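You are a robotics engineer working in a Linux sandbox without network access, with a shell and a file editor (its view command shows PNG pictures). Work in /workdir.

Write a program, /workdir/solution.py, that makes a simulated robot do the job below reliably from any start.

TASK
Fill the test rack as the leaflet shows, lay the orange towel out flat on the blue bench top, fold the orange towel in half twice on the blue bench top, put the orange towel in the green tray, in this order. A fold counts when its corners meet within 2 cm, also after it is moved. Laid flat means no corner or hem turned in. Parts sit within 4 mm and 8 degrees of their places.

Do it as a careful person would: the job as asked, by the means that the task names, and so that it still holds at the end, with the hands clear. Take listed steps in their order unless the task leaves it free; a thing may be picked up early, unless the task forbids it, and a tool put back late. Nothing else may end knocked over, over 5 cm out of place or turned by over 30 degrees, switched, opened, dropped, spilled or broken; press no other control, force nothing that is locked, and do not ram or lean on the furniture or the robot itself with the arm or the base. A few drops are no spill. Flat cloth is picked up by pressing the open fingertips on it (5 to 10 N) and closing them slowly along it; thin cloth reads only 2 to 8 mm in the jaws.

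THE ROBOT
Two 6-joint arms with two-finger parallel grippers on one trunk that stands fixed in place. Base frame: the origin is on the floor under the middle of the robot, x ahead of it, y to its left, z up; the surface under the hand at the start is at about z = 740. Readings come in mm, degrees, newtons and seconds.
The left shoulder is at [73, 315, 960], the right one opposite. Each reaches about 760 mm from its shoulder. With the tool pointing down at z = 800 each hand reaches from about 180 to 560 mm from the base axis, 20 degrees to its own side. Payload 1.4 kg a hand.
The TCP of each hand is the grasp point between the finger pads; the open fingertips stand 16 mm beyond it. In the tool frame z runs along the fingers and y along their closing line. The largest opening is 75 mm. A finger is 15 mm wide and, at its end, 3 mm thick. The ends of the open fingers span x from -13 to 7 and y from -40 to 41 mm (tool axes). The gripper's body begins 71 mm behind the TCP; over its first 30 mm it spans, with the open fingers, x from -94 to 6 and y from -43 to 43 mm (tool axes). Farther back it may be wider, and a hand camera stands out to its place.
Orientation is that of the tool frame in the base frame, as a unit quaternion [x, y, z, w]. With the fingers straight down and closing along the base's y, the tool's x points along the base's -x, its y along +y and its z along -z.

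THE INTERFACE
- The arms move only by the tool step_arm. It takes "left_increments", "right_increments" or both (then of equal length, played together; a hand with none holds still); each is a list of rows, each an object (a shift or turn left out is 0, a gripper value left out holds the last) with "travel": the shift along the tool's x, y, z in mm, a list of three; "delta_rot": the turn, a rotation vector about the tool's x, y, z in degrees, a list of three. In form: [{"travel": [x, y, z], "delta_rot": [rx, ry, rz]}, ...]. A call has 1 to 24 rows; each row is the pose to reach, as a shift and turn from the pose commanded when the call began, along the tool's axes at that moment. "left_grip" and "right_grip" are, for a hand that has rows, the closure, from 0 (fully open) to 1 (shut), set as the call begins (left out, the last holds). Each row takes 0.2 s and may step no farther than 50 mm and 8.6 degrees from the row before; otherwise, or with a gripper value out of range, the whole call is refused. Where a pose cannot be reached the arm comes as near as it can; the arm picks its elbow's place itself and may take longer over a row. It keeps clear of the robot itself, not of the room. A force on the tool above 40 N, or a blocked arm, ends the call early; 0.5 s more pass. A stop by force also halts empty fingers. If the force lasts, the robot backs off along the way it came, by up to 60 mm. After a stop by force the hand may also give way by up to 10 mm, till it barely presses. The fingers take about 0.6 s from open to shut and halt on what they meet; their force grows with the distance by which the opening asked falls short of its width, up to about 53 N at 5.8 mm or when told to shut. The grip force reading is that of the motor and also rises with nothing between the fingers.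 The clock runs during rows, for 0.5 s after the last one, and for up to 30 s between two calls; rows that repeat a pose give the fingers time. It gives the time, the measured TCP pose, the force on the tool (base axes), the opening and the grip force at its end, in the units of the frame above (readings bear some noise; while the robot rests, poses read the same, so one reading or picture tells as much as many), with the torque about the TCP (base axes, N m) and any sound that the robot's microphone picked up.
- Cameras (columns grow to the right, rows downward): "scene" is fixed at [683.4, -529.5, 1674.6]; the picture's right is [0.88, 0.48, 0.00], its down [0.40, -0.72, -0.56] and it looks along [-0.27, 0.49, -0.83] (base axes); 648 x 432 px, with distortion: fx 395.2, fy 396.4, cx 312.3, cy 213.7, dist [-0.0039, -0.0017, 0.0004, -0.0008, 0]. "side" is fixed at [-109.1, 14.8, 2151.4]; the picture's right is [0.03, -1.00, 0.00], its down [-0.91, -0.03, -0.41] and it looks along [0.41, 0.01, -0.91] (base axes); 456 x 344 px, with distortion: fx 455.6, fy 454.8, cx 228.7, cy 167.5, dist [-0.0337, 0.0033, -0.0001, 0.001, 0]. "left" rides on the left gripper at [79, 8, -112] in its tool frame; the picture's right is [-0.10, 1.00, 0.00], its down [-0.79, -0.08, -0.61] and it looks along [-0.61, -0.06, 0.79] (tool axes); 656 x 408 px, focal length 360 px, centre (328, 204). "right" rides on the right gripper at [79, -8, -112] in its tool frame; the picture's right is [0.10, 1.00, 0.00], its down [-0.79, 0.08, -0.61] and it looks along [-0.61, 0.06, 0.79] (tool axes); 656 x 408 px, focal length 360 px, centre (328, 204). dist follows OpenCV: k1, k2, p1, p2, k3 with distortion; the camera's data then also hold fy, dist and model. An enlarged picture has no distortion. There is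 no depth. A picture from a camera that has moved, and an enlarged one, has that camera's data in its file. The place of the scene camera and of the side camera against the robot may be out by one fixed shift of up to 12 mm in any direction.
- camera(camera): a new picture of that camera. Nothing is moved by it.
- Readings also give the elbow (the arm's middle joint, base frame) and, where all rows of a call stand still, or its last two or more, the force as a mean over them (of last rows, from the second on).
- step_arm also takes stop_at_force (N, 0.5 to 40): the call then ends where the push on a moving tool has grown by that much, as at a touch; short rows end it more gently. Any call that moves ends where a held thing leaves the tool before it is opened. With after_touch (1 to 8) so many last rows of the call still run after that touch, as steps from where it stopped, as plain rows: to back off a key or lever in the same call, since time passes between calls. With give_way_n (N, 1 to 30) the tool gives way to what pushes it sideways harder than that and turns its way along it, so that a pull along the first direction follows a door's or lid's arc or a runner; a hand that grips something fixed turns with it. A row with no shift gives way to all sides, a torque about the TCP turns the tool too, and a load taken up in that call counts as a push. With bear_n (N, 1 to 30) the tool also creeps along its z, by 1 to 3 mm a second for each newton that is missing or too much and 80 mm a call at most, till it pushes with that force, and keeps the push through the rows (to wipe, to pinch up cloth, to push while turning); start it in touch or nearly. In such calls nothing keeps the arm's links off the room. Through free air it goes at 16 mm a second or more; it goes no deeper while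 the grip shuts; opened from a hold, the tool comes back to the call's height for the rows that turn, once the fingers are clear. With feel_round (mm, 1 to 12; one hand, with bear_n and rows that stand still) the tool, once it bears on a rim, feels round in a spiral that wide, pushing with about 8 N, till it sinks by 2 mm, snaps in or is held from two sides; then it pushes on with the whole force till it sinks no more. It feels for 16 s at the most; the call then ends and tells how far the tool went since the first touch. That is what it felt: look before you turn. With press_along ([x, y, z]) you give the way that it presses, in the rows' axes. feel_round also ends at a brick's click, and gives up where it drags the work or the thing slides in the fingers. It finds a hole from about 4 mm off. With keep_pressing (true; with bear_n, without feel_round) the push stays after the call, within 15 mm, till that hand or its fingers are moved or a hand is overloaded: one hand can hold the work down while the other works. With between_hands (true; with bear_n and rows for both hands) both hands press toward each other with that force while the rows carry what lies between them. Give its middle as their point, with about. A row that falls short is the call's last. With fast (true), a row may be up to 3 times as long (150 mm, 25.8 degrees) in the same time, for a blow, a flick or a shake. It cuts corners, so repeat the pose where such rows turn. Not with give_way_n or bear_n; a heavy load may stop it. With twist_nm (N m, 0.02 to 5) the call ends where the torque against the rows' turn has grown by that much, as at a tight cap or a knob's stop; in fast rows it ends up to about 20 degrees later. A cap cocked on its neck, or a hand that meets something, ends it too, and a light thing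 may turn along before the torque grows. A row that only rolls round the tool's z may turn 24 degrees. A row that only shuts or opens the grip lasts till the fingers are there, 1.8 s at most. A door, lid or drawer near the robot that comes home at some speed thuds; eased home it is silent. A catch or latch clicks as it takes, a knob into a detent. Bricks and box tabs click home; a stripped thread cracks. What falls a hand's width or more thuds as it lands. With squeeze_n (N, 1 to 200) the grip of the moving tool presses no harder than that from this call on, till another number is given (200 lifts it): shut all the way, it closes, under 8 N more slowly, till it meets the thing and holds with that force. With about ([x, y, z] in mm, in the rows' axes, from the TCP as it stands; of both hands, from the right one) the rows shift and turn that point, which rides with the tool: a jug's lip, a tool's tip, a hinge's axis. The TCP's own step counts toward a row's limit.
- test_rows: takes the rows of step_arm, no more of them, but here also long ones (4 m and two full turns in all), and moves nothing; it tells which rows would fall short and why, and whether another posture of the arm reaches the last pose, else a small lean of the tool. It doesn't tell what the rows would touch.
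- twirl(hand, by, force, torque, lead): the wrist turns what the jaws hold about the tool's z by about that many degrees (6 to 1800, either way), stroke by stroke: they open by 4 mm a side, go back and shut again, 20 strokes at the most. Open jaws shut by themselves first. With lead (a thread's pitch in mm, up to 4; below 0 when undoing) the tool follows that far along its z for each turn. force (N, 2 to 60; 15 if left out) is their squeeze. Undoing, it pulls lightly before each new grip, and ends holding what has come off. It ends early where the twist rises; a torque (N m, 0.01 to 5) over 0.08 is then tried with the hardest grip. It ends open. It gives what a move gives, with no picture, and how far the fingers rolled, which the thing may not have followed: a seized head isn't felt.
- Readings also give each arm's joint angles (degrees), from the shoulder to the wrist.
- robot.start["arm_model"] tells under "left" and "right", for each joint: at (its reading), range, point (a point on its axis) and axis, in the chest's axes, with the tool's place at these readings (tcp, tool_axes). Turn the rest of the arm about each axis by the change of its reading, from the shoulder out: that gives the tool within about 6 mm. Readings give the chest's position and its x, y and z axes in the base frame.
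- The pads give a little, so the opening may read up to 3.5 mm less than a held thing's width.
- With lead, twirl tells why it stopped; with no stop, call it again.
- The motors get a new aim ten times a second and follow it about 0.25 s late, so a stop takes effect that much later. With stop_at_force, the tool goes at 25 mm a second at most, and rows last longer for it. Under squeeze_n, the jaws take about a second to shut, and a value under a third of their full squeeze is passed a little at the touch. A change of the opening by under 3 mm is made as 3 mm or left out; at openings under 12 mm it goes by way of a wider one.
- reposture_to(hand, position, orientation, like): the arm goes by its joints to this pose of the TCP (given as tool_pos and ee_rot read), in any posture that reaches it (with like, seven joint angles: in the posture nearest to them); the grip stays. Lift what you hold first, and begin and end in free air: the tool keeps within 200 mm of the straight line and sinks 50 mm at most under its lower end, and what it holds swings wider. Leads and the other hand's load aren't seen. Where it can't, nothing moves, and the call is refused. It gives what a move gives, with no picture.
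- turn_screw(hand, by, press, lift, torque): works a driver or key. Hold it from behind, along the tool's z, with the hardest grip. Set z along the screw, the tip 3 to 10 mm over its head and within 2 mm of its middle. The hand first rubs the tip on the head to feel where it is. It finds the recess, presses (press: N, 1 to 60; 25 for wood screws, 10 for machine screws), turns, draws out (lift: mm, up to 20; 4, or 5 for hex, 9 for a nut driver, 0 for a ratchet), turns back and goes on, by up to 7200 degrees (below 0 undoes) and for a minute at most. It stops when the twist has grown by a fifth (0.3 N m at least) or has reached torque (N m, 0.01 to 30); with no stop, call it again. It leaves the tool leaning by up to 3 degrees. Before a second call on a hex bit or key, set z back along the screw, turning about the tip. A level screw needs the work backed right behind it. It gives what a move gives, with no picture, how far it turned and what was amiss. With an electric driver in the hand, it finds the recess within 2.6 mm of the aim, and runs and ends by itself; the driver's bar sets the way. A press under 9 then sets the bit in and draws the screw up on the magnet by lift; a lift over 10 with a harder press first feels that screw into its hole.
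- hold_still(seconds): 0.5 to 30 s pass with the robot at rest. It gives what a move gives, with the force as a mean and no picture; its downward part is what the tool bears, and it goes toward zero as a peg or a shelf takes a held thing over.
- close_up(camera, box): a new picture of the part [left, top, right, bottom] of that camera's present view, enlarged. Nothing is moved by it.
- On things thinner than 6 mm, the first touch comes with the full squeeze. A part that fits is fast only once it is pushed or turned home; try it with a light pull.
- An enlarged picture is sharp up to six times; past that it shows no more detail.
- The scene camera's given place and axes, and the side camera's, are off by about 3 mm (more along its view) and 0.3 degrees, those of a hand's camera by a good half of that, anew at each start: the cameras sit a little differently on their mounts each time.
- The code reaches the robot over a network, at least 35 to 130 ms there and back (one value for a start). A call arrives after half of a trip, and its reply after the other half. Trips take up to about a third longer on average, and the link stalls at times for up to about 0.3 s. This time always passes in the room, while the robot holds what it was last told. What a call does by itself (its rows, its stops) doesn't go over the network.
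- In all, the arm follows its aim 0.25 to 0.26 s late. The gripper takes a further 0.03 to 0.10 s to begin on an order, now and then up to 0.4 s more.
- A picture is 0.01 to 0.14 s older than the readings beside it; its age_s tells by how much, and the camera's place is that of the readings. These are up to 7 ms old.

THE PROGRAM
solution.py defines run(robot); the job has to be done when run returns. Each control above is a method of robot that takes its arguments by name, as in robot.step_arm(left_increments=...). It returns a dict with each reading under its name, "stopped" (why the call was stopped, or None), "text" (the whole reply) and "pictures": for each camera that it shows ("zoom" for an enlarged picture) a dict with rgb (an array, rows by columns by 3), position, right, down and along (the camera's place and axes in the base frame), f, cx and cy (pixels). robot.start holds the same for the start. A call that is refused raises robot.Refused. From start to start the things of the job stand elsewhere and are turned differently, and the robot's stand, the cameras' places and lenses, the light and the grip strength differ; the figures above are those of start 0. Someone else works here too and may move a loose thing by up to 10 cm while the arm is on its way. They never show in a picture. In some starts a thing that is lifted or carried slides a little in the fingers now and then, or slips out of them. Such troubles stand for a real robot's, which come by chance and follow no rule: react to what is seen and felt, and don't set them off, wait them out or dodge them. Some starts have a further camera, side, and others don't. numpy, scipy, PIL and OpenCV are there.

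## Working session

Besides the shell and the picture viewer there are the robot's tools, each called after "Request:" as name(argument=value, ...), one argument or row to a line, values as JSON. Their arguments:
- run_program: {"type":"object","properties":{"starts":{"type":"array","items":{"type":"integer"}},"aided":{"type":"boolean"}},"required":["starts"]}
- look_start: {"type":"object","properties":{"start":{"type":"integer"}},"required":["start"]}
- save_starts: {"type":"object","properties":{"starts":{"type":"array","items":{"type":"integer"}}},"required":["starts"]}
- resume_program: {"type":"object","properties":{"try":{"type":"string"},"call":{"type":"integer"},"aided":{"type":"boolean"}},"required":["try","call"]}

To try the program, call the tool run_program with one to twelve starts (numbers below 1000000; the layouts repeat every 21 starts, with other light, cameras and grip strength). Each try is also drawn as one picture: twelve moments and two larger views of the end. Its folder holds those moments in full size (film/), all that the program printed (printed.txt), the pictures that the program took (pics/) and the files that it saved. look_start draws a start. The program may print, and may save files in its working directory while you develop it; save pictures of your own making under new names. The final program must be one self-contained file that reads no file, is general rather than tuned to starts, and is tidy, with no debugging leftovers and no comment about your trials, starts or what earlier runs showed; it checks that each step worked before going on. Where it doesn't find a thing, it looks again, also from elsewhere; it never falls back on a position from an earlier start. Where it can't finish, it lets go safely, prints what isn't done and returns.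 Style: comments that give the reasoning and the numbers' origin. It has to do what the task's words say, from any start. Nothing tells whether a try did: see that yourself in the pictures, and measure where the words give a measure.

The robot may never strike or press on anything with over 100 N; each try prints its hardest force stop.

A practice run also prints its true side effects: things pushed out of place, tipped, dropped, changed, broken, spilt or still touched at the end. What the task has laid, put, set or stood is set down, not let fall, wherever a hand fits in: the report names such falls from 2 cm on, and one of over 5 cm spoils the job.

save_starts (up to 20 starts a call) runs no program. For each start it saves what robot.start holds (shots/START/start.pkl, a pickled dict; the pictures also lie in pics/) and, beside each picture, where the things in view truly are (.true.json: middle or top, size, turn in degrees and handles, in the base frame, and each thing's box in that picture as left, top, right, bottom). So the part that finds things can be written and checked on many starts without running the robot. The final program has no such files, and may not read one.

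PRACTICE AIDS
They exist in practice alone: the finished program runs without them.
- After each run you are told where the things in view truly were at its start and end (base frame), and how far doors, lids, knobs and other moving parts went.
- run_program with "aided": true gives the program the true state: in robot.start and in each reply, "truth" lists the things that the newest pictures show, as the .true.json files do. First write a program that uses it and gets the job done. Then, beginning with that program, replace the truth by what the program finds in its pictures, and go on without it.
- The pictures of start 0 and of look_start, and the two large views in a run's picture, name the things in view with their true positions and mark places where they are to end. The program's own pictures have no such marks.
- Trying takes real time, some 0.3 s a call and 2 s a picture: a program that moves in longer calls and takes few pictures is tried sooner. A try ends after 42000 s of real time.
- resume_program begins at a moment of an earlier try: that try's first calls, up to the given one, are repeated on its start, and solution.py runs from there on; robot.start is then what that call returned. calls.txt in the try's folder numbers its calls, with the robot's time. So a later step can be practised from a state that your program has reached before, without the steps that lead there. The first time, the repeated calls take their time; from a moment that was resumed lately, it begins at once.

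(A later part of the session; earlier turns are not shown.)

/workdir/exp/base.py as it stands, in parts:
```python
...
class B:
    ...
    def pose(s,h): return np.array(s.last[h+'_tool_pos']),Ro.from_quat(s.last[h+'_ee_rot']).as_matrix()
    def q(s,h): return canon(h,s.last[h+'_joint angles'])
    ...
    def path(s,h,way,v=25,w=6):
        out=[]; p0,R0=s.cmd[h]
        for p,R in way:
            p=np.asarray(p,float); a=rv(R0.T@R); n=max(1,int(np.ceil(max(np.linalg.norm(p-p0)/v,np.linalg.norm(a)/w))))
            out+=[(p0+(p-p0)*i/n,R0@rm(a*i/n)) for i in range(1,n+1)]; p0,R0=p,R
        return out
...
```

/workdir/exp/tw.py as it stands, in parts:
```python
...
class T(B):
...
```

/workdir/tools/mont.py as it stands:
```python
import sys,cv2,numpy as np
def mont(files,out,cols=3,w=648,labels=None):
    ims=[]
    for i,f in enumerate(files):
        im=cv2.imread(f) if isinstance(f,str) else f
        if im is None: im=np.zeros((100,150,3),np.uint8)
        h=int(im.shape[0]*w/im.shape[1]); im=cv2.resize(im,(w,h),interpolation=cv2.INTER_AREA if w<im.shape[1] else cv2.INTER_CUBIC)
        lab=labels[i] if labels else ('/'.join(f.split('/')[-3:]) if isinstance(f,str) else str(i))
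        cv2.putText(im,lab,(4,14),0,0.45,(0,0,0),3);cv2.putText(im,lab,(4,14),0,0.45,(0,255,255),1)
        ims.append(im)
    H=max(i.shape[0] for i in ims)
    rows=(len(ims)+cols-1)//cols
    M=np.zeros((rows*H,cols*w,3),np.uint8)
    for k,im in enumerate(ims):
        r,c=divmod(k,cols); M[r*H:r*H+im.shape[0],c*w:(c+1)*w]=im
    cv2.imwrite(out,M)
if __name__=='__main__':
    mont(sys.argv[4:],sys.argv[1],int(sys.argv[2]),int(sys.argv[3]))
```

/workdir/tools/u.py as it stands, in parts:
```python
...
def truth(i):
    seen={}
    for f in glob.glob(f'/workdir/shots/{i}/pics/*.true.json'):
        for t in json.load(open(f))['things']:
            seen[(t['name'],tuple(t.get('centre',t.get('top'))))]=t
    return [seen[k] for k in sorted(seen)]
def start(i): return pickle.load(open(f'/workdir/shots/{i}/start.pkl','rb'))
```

View /workdir/v/a.png

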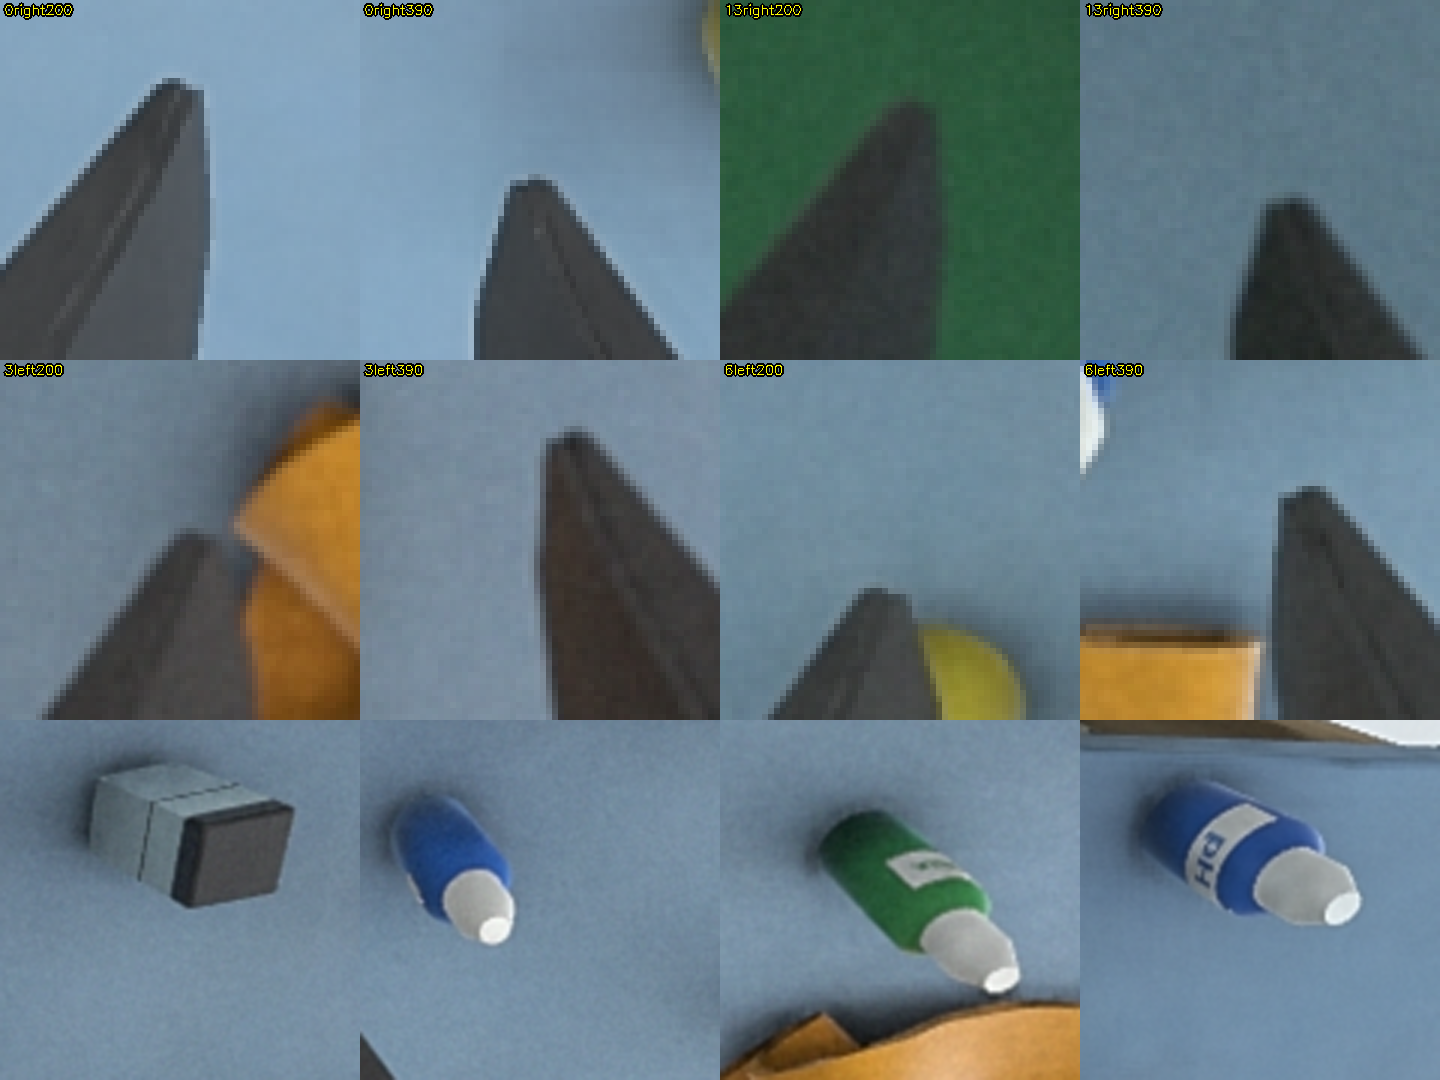

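```bash
cd /workdir; mkdir -p src; cat > src/00_head.py <<'E'
"""Fill the test rack, spread the towel, fold it twice and put it in the tray.

Lengths are in mm, angles in degrees, forces in N.  A pose is (position,
rotation matrix) in the base frame.
"""
import cv2
import numpy as np
from scipy import ndimage
from scipy.optimize import least_squares
from scipy.spatial.transform import Rotation

BENCH_Z = 740.0                     # height of the bench top, from the brief
SIDE = {"left": 1, "right": -1}
OTHER = {"left": "right", "right": "left"}
UP = np.array([0.0, 0.0, 1.0])
DOWN = np.diag([-1.0, 1.0, -1.0])   # fingers down, camera on the robot's side


class Trouble(Exception):
    """A step did not work; the text says what was seen or felt."""


# ---------------------------------------------------------------- geometry

def rot_x(angle):
    c, s = np.cos(np.radians(angle)), np.sin(np.radians(angle))
    return np.array([[1, 0, 0], [0, c, -s], [0, s, c]])


def rot_y(angle):
    c, s = np.cos(np.radians(angle)), np.sin(np.radians(angle))
    return np.array([[c, 0, s], [0, 1, 0], [-s, 0, c]])


def rot_z(angle):
    c, s = np.cos(np.radians(angle)), np.sin(np.radians(angle))
    return np.array([[c, -s, 0], [s, c, 0], [0, 0, 1]])


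def turn(vector):
    """The matrix of a rotation vector."""
    return cv2.Rodrigues(np.radians(np.asarray(vector, float)))[0]


def turn_of(matrix):
    """The rotation vector of a matrix."""
    return Rotation.from_matrix(matrix).as_rotvec(degrees=True)


def norm(vectors):
    return np.linalg.norm(vectors, axis=-1)


def unit(vectors):
    vectors = np.asarray(vectors, float)
    return vectors / np.maximum(norm(vectors), 1e-9)[..., None]


def heading(vector):
    return np.degrees(np.arctan2(vector[1], vector[0]))


def wrap(angle, period=360.0):
    return (angle + period / 2) % period - period / 2


def at_height(point, z):
    return np.array([point[0], point[1], z], float)


def flat(points, z=BENCH_Z):
    """Points of a level plane from their x and y."""
    points = np.asarray(points, float)[..., :2]
    return np.concatenate([points, np.full(points.shape[:-1] + (1,), z)], -1)


def placed(pose, points):
    """Points given in the frame of a pose, in the base frame."""
    return pose[0] + np.asarray(points, float) @ pose[1].T


def compose(outer, inner):
    return placed(outer, inner[0]), outer[1] @ inner[1]


def inverse(pose):
    return -pose[1].T @ pose[0], pose[1].T


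def nudged(pose, change):
    """A pose shifted by change[:3] and turned about its origin by change[3:]."""
    return pose[0] + change[:3], turn(change[3:]) @ pose[1]


def shifted(pose, shift):
    return pose[0] + shift, pose[1]


def blend(first, second, part):
    return (first[0] + part * (second[0] - first[0]),
            turn(part * turn_of(second[1] @ first[1].T)) @ first[1])


def tool_axes(yaw, lean=0.0):
    """Tool axes with a level closing line; the camera looks towards `yaw`,
    and the fingers lean that way by `lean`."""
    return rot_z(yaw) @ rot_y(-lean) @ DOWN


# -------------------------------------------------------------- kinematics
# Link lengths and joint ranges are those of robot.start["arm_model"].  The six
# angles are counted alike for both arms: swing, shoulder, elbow, wrist pitch,
# wrist side tilt, roll.

UPPER_ARM = 264.0
FOREARM = np.array([245.0, 0.0, 60.0])
WRIST = 74.0
HAND = np.array([44.0, 0.0, 166.3])     # wrist centre to TCP, tool axes
# The ranges, less a margin for the joints' offsets and lag; the elbow also
# keeps off its stretched position at 14 degrees, where it is hard to control.
JOINT_LOW = np.array([-130, -70, 34, -83, -75, -112.0])
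JOINT_HIGH = np.array([130, 112, 168, 83, 75, 112.0])


def shoulder(hand):
    return np.array([60.0, 300.0 * SIDE[hand], 960.0])


def forward(hand, q):
    axes = rot_z(q[0])
    point = shoulder(hand) + 20 * axes[:, 0]
    axes = axes @ rot_y(q[1])
    point = point + UPPER_ARM * axes[:, 2]
    axes = axes @ rot_y(q[2] - 90)
    point = point + axes @ FOREARM
    axes = axes @ rot_y(q[3] - 90)
    point = point - WRIST * axes[:, 2]
    axes = axes @ rot_x(q[4]) @ rot_z(q[5]) @ DOWN
    return point + axes @ HAND, axes


def joints_for(hand, pose):
    """Joint angles for a pose, elbow up; a pose too far away gives a
    stretched elbow, which within_range refuses."""
    wrist = pose[0] - pose[1] @ HAND - shoulder(hand)
    swing = heading(wrist)
    m = rot_z(-swing) @ pose[1] @ DOWN
    pitch = np.degrees(np.arctan2(m[0, 2], m[2, 2]))
    tilt = np.degrees(np.arcsin(np.clip(-m[1, 2], -1, 1)))
    roll = np.degrees(np.arctan2(m[1, 0], m[1, 1]))
    out, _, up = [norm(wrist[:2]) - 20, 0, wrist[2]] + WRIST * rot_y(pitch)[:, 2]
    fore = norm(FOREARM)
    cosine = (out ** 2 + up ** 2 - UPPER_ARM ** 2 - fore ** 2) / (2 * UPPER_ARM * fore)
    bend = np.arccos(np.clip(cosine, -1, 1))
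    lift = np.degrees(np.arctan2(out, up)
                      - np.arctan2(fore * np.sin(bend), UPPER_ARM + fore * np.cos(bend)))
    elbow = np.degrees(bend + np.arctan2(FOREARM[2], FOREARM[0]))
    return np.array([swing, lift, elbow, pitch + 180 - lift - elbow, tilt, roll])


def within_range(q, margin=0.0):
    return bool(np.all(q > JOINT_LOW + margin) and np.all(q < JOINT_HIGH - margin))


E
cat > src/10_vision.py <<'E'
# ---------------------------------------------------------------- pictures

class Picture:
    """A picture without distortion and the pose of its camera (axes: right,
    down, along)."""

    def __init__(self, camera, data):
        self.camera = camera
        self.focal = np.array([data["f"], data.get("fy", data["f"])], float)
        self.centre = np.array([data["cx"], data["cy"]], float)
        self.rgb = np.ascontiguousarray(data["rgb"], np.uint8)
        if np.any(data.get("dist", 0)):
            matrix = np.diag([*self.focal, 1.0])
            matrix[:2, 2] = self.centre
            self.rgb = cv2.undistort(self.rgb, matrix, np.asarray(data["dist"], float))
        self.size = np.array(self.rgb.shape[1::-1])
        axes = np.array([data["right"], data["down"], data["along"]], float).T
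        self.read_pose = np.array(data["position"], float), turn(turn_of(axes))
        self.pose = self.read_pose

    def project(self, points, pose=None):
        position, axes = pose or self.pose
        local = (np.asarray(points, float) - position) @ axes
        return local[..., :2] / np.maximum(local[..., 2:], 1.0) * self.focal + self.centre

    def rays(self, pixels):
        return flat((np.asarray(pixels, float) - self.centre) / self.focal, 1.0) @ self.pose[1].T

    def on_plane(self, pixels, z=BENCH_Z):
        """Where the pixels' rays meet a level plane (far off if they rise)."""
        rays = self.rays(pixels)
        return self.pose[0] + rays * (z - self.pose[0][2]) / np.minimum(rays[..., 2:], -0.02)

    def shows(self, pixels, margin=2):
        return np.all((pixels >= margin) & (pixels <= self.size - 1 - margin), axis=-1)

    def pixel_size(self, point):
        return norm(point - self.pose[0]) / self.focal[0]


def sample(image, pixels):
    """Values of an image at a two-dimensional array of pixels."""
    pixels = np.clip(pixels, -9, 9999).astype(np.float32)
    return cv2.remap(image, pixels[..., 0], pixels[..., 1], cv2.INTER_LINEAR,
                     borderMode=cv2.BORDER_REPLICATE)


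def grid(x_range, y_range, step):
    """The x and y of a map's cells; rows go along x, columns along y."""
    return np.stack(np.meshgrid(np.arange(*x_range, step), np.arange(*y_range, step),
                                indexing="ij"), -1)


def peak_offsets(offsets, strength, score):
    """For each row the offset with the best score, refined by a parabola
    through the strength there, and that strength."""
    rows, best = np.arange(len(score)), score[:, 1:-1].argmax(1) + 1
    before, here, after = (strength[rows, best + k] for k in (-1, 0, 1))
    part = np.clip(0.5 * (before - after) / np.minimum(before - 2 * here + after, -1e-3), -1, 1)
    return offsets[best] + part * (offsets[1] - offsets[0]), here


def robust_fit(errors, start, spread, noise):
    """Parameters that bring errors(parameters) to zero.  Errors far above the
    median lose their weight; `spread` says how far from zero each parameter is
    expected to lie, against errors of the size `noise`."""
    x = np.array(start, float)
    prior = np.diag((noise / np.asarray(spread, float)) ** 2)
    for _ in range(6):
        e = errors(x)
        slopes = np.stack([(errors(x + 0.01 * d) - e) / 0.01 for d in np.eye(len(x))], 1)
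        weight = 1 / (1 + (e / max(3 * np.median(abs(e)), noise)) ** 2) ** 2
        x = x - np.linalg.solve(slopes.T @ (slopes * weight[:, None]) + prior,
                                slopes.T @ (weight * e) + prior @ x)
    return x


# -------------------------------------------------------------- the rack
# Measured in enlarged pictures.  The rack's frame lies in the middle of its
# top; x points from the square holes to the rings, y towards the blue ring.

RACK_HALF = np.array([43.0, 93.0])
RACK_TOP = BENCH_Z + 28
HOLE_DEPTH = 23.0
RINGS = {"blue": (22, 69), "green": (22, 25), "red": (22, -19)}
SQUARES = [(-22, 69), (-22, 25), (-22, -19)]
CUP_HOLE = (0, -68)
RING_RADIUS, SQUARE_HALF, CUP_HOLE_RADIUS = 18.4, 10.85, 17.7


def rack_outline():
    """Points on the borders of the rack's white top, and the normals that
    lead off the white."""
    points, normals = [], []
    for centre, radius in [(c, RING_RADIUS) for c in RINGS.values()] + [(CUP_HOLE, CUP_HOLE_RADIUS)]:
        for angle in np.arange(0, 360, 11.25):
            out = rot_z(angle)[:2, 0]
            points.append(centre + radius * out)
            normals.append(-out)
    for angle in (0, 90, 180, 270):
        out, along = rot_z(angle)[:2, :2].T
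        for centre in SQUARES:
            for u in np.linspace(-8, 8, 6):
                points.append(centre + SQUARE_HALF * out + u * along)
                normals.append(-out)
        half = abs(along) @ RACK_HALF
        for u in np.arange(4 - half, half - 3, 5):
            points.append(out * RACK_HALF + u * along)
            normals.append(out)
    return flat(points, 0), flat(normals, 0)


RACK_POINTS, RACK_NORMALS = rack_outline()


def match_rack(picture, x_range, y_range, yaws, step):
    """Score and pose of the best match of the rack's white top within the
    ranges, with the picture laid onto the plane of that top."""
    size = 2 * int(105 / step) + 1
    reach = step * (size // 2)
    cells = grid((x_range[0] - reach, x_range[1] + reach + step),
                 (y_range[0] - reach, y_range[1] + reach + step), step)
    pixels = picture.project(flat(cells, RACK_TOP))
    white = picture.rgb.min(2).astype(np.float32)
    blur = 0.4 * step / picture.pixel_size(flat(cells.mean((0, 1)), RACK_TOP))
    plan = sample(cv2.GaussianBlur(white, (0, 0), max(blur, 0.3)), pixels)
    seen = picture.shows(pixels)
    plan[~seen] = np.median(white)
    plan += np.random.default_rng(0).normal(0, 4, plan.shape)   # blank areas must not match
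    around = grid((-reach, reach + step / 2), (-reach, reach + step / 2), step)
    best = (-1, None)
    for yaw in yaws:
        local = around @ rot_z(yaw)[:2, :2]
        top = np.all(abs(local) < RACK_HALF, -1)
        for centre in [*RINGS.values(), CUP_HOLE]:
            top &= norm(local - centre) > RING_RADIUS
        for centre in SQUARES:
            top &= abs(local - centre).max(-1) > SQUARE_HALF
        window = np.all(abs(local) < RACK_HALF + 10, -1)
        pattern = np.where(window, top - top[window].mean(), 0).astype(np.float32)
        window = window.astype(np.float32)
        total, squares, product = (cv2.matchTemplate(a, b, cv2.TM_CCORR) for a, b in (
            (plan, window), (plan * plan, window), (plan, pattern)))
        spread = np.sqrt(np.maximum(squares - total ** 2 / window.sum(), 1.0))
        _, score, _, (column, row) = cv2.minMaxLoc(product / spread / np.linalg.norm(pattern))
        if score > best[0]:
            best = score, (flat(cells[row, column] + reach, RACK_TOP), rot_z(yaw))
    return best


def fit_rack(picture, rack, reaches, usable=None):
    """The rack's pose as this picture shows it, from a pose that is right to
    within reaches[0] mm, and which outline points agree with it."""
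    scale = 1 / picture.pixel_size(rack[0])
    white = cv2.GaussianBlur(picture.rgb.min(2).astype(np.float32), (0, 0), 0.8)
    for reach in reaches:
        reach = max(reach * scale, 2.5)
        pixels, along, out = (picture.project(placed(rack, RACK_POINTS + 0.5 * d))
                              for d in (0, np.cross(RACK_NORMALS, UP), RACK_NORMALS))
        normals = unit((along - pixels)[:, ::-1] * [-1, 1])
        normals *= np.sign(((out - pixels) * normals).sum(1))[:, None]
        offsets = np.arange(-reach - 1, reach + 1.01, 0.5)
        profile = sample(white, pixels[:, None] + offsets[:, None] * normals[:, None])
        fall, offsets = profile[:, :-2] - profile[:, 2:], offsets[1:-1]
        found, strength = peak_offsets(offsets, fall, fall * np.exp(-0.35 * (offsets / reach) ** 2))
        edges = pixels + found[:, None] * normals
        inside = sample(white, (edges - 2.5 * normals)[None])[0]
        good = (strength > 3) & picture.shows(edges, 4) & picture.shows(pixels, 4)
        if usable is not None:
            good &= usable(pixels)
        if good.sum() < 30:
            return rack, np.zeros(len(good), bool)
        good &= inside > 0.75 * np.percentile(inside[good], 80)

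        def errors(change, rack=rack, edges=edges, normals=normals):
            seen = picture.project(placed(nudged(rack, change), RACK_POINTS))
            return ((seen - edges) * normals).sum(1) / scale

        change = robust_fit(lambda x: errors(x)[good], np.zeros(6), [30] * 3 + [8] * 3, 0.25)
        good &= abs(errors(change)) < max(0.6, 0.8 / scale)
        rack = nudged(rack, change)
    return rack, good


def find_fingertips(picture, expected):
    """Pixels of the two open fingertips near the expected ones, or None if the
    ground behind them is too dark.  They point up in the picture."""
    tips = []
    for column, row in np.int32(expected):
        patch = picture.rgb[row - 16:row + 24, column - 20:column + 20].max(2).astype(np.float32)
        patch = cv2.resize(cv2.GaussianBlur(patch, (0, 0), 0.7), None, fx=4, fy=4)
        finger, ground = np.percentile(patch[-40:], 15), np.percentile(patch[:32], 5)
        if ground < 1.6 * finger:
            return None
        labels, _ = ndimage.label(patch < 0.4 * np.median(patch[:32]) + 0.6 * finger)
        own = np.bincount(labels[-1], minlength=2)[1:].argmax() + 1
        rows, columns = np.nonzero(labels == own)
        if len(rows) < 500 or rows.min() < 16:
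            return None
        end = rows < rows.min() + 14
        if np.ptp(columns[end]) > 48:
            return None
        tips.append([column - 20 + (columns[end].mean() - 1.5) / 4, row - 16 + (rows[end].mean() - 1.5) / 4])
    return np.array(tips)


E
cat > tools/t_rack.py <<'E'
import sys,time; sys.path.insert(0,'tools')
import u
for f in ('00_head','10_vision'): exec(open(f'src/{f}.py').read())
np.set_printoptions(precision=1,suppress=True,linewidth=200)
TT={'left':[],'right':[]}
for i in range(40):
    s=u.start(i); c=[t for t in u.truth(i) if t['name']=='test rack'][0]['centre']; o=[]
    for cam in ('scene','side','right'):
        p=Picture(cam,s['pictures'][cam]); t0=time.time()
        sc,r=match_rack(p,(150,650),(-650,650),range(0,360,10),4.)
        o.append(f"{cam} {sc:.2f} {int(norm(r[0][:2]-c[:2])):3d} {heading(r[1][:,0]):4.0f}")
    print(i,' | '.join(o),round(time.time()-t0,2))
    if i<21:
      for h in TT:
        p=Picture(h,s['pictures'][h]); m=s['arm_model'][h]; tool=(np.array(s[h+'_tool_pos']),np.array(s['chest axes']).T@np.array(m['tool_axes']).T)
        p.pose=compose(inverse(tool),p.pose)
        t=find_fingertips(p,p.project([[3,-39,15],[3,39,15]]))
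        if t is not None:
            r=p.rays(t); k=(78-0)/(r[1,1]/r[1,2]-r[0,1]/r[0,2]); P=p.pose[0]+r/r[:,2:]*k; TT[h].append(P.ravel())
for h in TT: print(h,len(TT[h]),np.mean(TT[h],0),np.std(TT[h],0),TT[h][0])
p=Picture('s',u.start(3)['pictures']['scene']); print(p.on_plane([[70,148],[84,85],[418,58],[438,117]],919),p.on_plane([[72,173],[436,143]],870))
p=Picture('s',u.start(2)['pictures']['scene']); print(p.on_plane([[10,184],[8,116],[358,53],[378,110]],919),p.on_plane([[16,210],[376,133]],870))
E
python3 tools/t_rack.py
```

```text
0 scene 0.90  15    0 | side 0.36 310   90 | right 0.55  49    0 0.12
1 scene 0.38 212   90 | side 0.87  11    0 | right 0.67  16    0 0.11
2 scene 0.91  11    0 | side 0.55   5    0 | right 0.62  23    0 0.12
3 scene 0.90   2    0 | side 0.80  14    0 | right 0.49  70    0 0.12
4 scene 0.86   3    0 | side 0.87  14    0 | right 0.66   9    0 0.12
5 scene 0.90   6    0 | side 0.44 464  180 | right 0.49  41   10 0.12
6 scene 0.86  12    0 | side 0.88   6    0 | right 0.58  31   10 0.12
7 scene 0.37 550    0 | side 0.85   6    0 | right 0.54  42    0 0.11
8 scene 0.87   6    0 | side 0.89   7    0 | right 0.76  22    0 0.11
9 scene 0.81  18    0 | side 0.54  12    0 | right 0.55  32    0 0.12
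10 scene 0.56  22    0 | side 0.83   7    0 | right 0.36 699  -30 0.13
11 scene 0.39 924  -90 | side 0.86   5    0 | right 0.60  20    0 0.14
12 scene 0.83   9    0 | side 0.85   9    0 | right 0.70  23    0 0.11
13 scene 0.51  17    0 | side 0.86   7    0 | right 0.37  36    0 0.13
14 scene 0.91  10    0 | side 0.87   8    0 | right 0.67  36  -10 0.13
15 scene 0.85  10    0 | side 0.83   7    0 | right 0.38 417  180 0.1
16 scene 0.84  10    0 | side 0.44 209    0 | right 0.47  54    0 0.12
17 scene 0.89  15    0 | side 0.52   9    0 | right 0.62  13    0 0.12
18 scene 0.38 103    0 | side 0.86   8    0 | right 0.68   3    0 0.12
19 scene 0.81  14    0 | side 0.67  10    0 | right 0.57  34    0 0.11
20 scene 0.90   5    0 | side 0.40 193    0 | right 0.40  18    0 0.13
21 scene 0.43 286 -150 | side 0.81  12    0 | right 0.58  48    0 0.13
22 scene 0.88   8    0 | side 0.49  12    0 | right 0.72  18    0 0.11
23 scene 0.88  14    0 | side 0.69   6    0 | right 0.62  24    0 0.13
24 scene 0.87   9    0 | side 0.89   6    0 | right 0.44  70    0 0.13
25 scene 0.83  14    0 | side 0.41 840    0 | right 0.80  12    0 0.1
26 scene 0.82  19    0 | side 0.83   8    0 | right 0.45  43   10 0.12
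27 scene 0.89  12    0 | side 0.87  13    0 | right 0.59  27   10 0.12
28 scene 0.50   6    0 | side 0.79  22    0 | right 0.60  25    0 0.12
29 scene 0.86  13    0 | side 0.88  10    0 | right 0.77  22    0 0.1
30 scene 0.40 886    0 | side 0.90  10    0 | right 0.60  16    0 0.13
31 scene 0.80  22    0 | side 0.69  12    0 | right 0.37 708  -30 0.12
32 scene 0.46  48  180 | side 0.81   6    0 | right 0.52  68    0 0.12
33 scene 0.91   7    0 | side 0.35 212    0 | right 0.70  18    0 0.12
34 scene 0.88   7    0 | side 0.72   6    0 | right 0.38  40    0 0.13
35 scene 0.61   4    0 | side 0.64   4    0 | right 0.64  36  -10 0.12
36 scene 0.80  12    0 | side 0.84   7    0 | right 0.38  68  100 0.11
37 scene 0.87   5    0 | side 0.34  34    0 | right 0.44  50    0 0.11
38 scene 0.85  16    0 | side 0.85  10    0 | right 0.57  13    0 0.12
39 scene 0.55  29    0 | side 0.82   8    0 | right 0.57  48    0 0.11
left 14 [  6.5 -39.1  12.9   6.5  38.9  12.9] [1.  0.9 2.2 0.9 0.9 2.2] [  7.  -40.6  11.2   7.1  37.4  11.2]
right 15 [  6.8 -39.4  13.5   6.7  38.6  13.5] [1.3 1.2 1.7 1.2 1.2 1.7] [  6.1 -41.4  16.2   6.   36.6  16.2]
[[ 192.2 -402.6  919. ]
 [  -1.6 -400.9  919. ]
 [  -7.7  400.5  919. ]
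 [ 191.2  399.4  919. ]] [[ 220.1 -414.1  870. ]
 [ 224.4  397.1  870. ]]
[[ 177.7 -406.8  919. ]
 [ -25.1 -418.4  919. ]
 [   1.3  420.6  919. ]
 [ 200.4  398.5  919. ]] [[ 207.9 -418.6  870. ]
 [ 225.2  390.1  870. ]]
```

```bash
cd /workdir; python3 - <<'E'
import sys,time; sys.path.insert(0,'tools')
import u
from mont import mont
for f in ('00_head','10_vision'): exec(open(f'src/{f}.py').read())
ims=[]
for i in (12,8,3,14):
    p=Picture('s',u.start(i)['pictures']['scene']); im=p.rgb[:,:,::-1].copy()
    for (z,x0,x1,y,c) in ((893,-40,160,420,(0,0,255)),(919,-5,192,400,(0,255,0))):
        cv2.polylines(im,[np.int32(p.project([[x0,-y,z],[x1,-y,z],[x1,y,z],[x0,y,z]])*16)],True,c,1,16,4)
    cv2.polylines(im,[np.int32(p.project([[160,-420,843],[160,420,843]])*16)],True,(0,255,255),1,16,4)
    ims.append(im)
mont(ims,'v/a.png',2,648)
E
```

```text
(no output)
```

View /workdir/v/a.png

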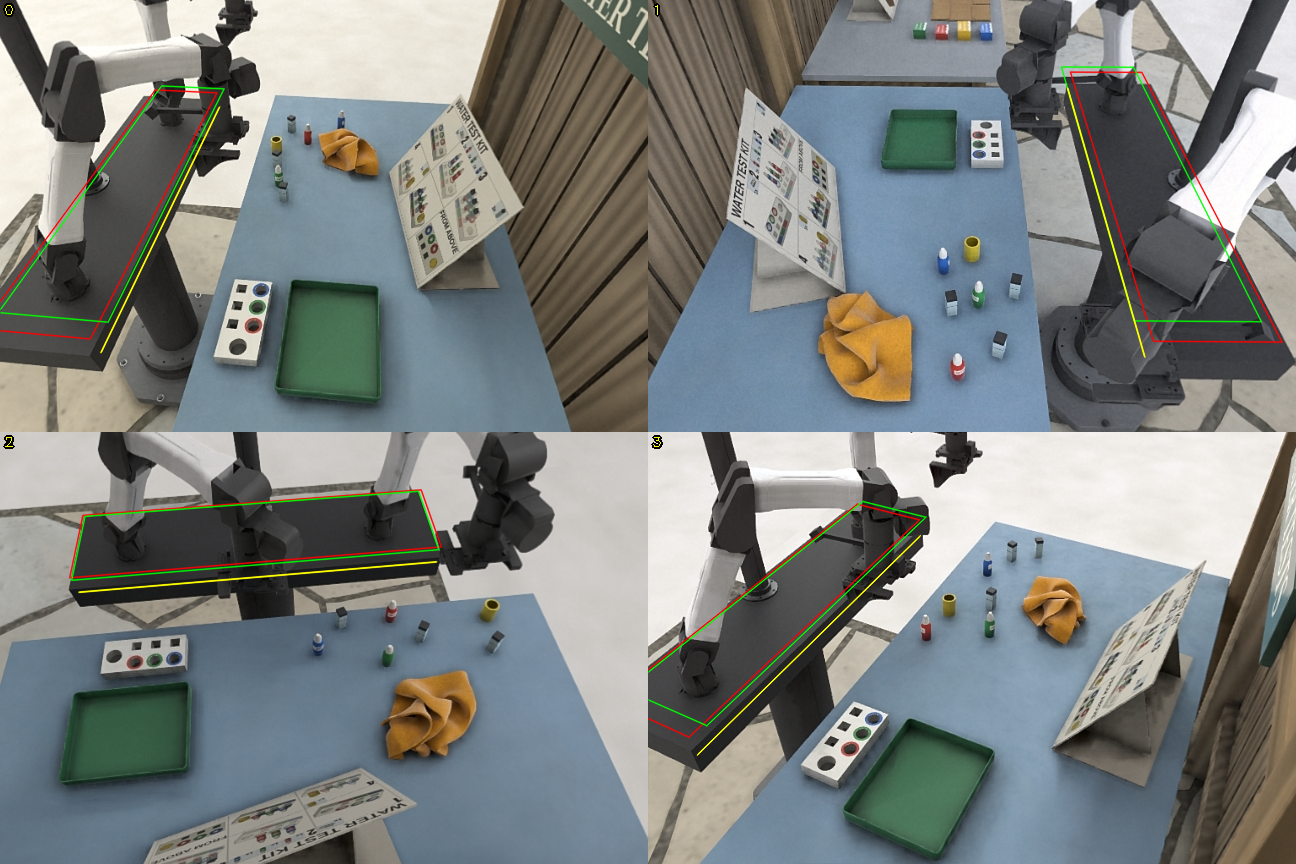

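```bash
cd /workdir; ls; ls src exp tools runs
```

```text
exp
pics
runs
shots
solution.py
src
start0
tools
v
exp:
base.py
e1.py
e2.py
rackfit.py
tw.py

runs:
003_start0
004_start0
005_start0
005_start14
005_start3
005_start4

src:
00_head.py
10_vision.py

tools:
a1.py
a2.py
lm.py
mont.py
t_rack.py
u.py
```

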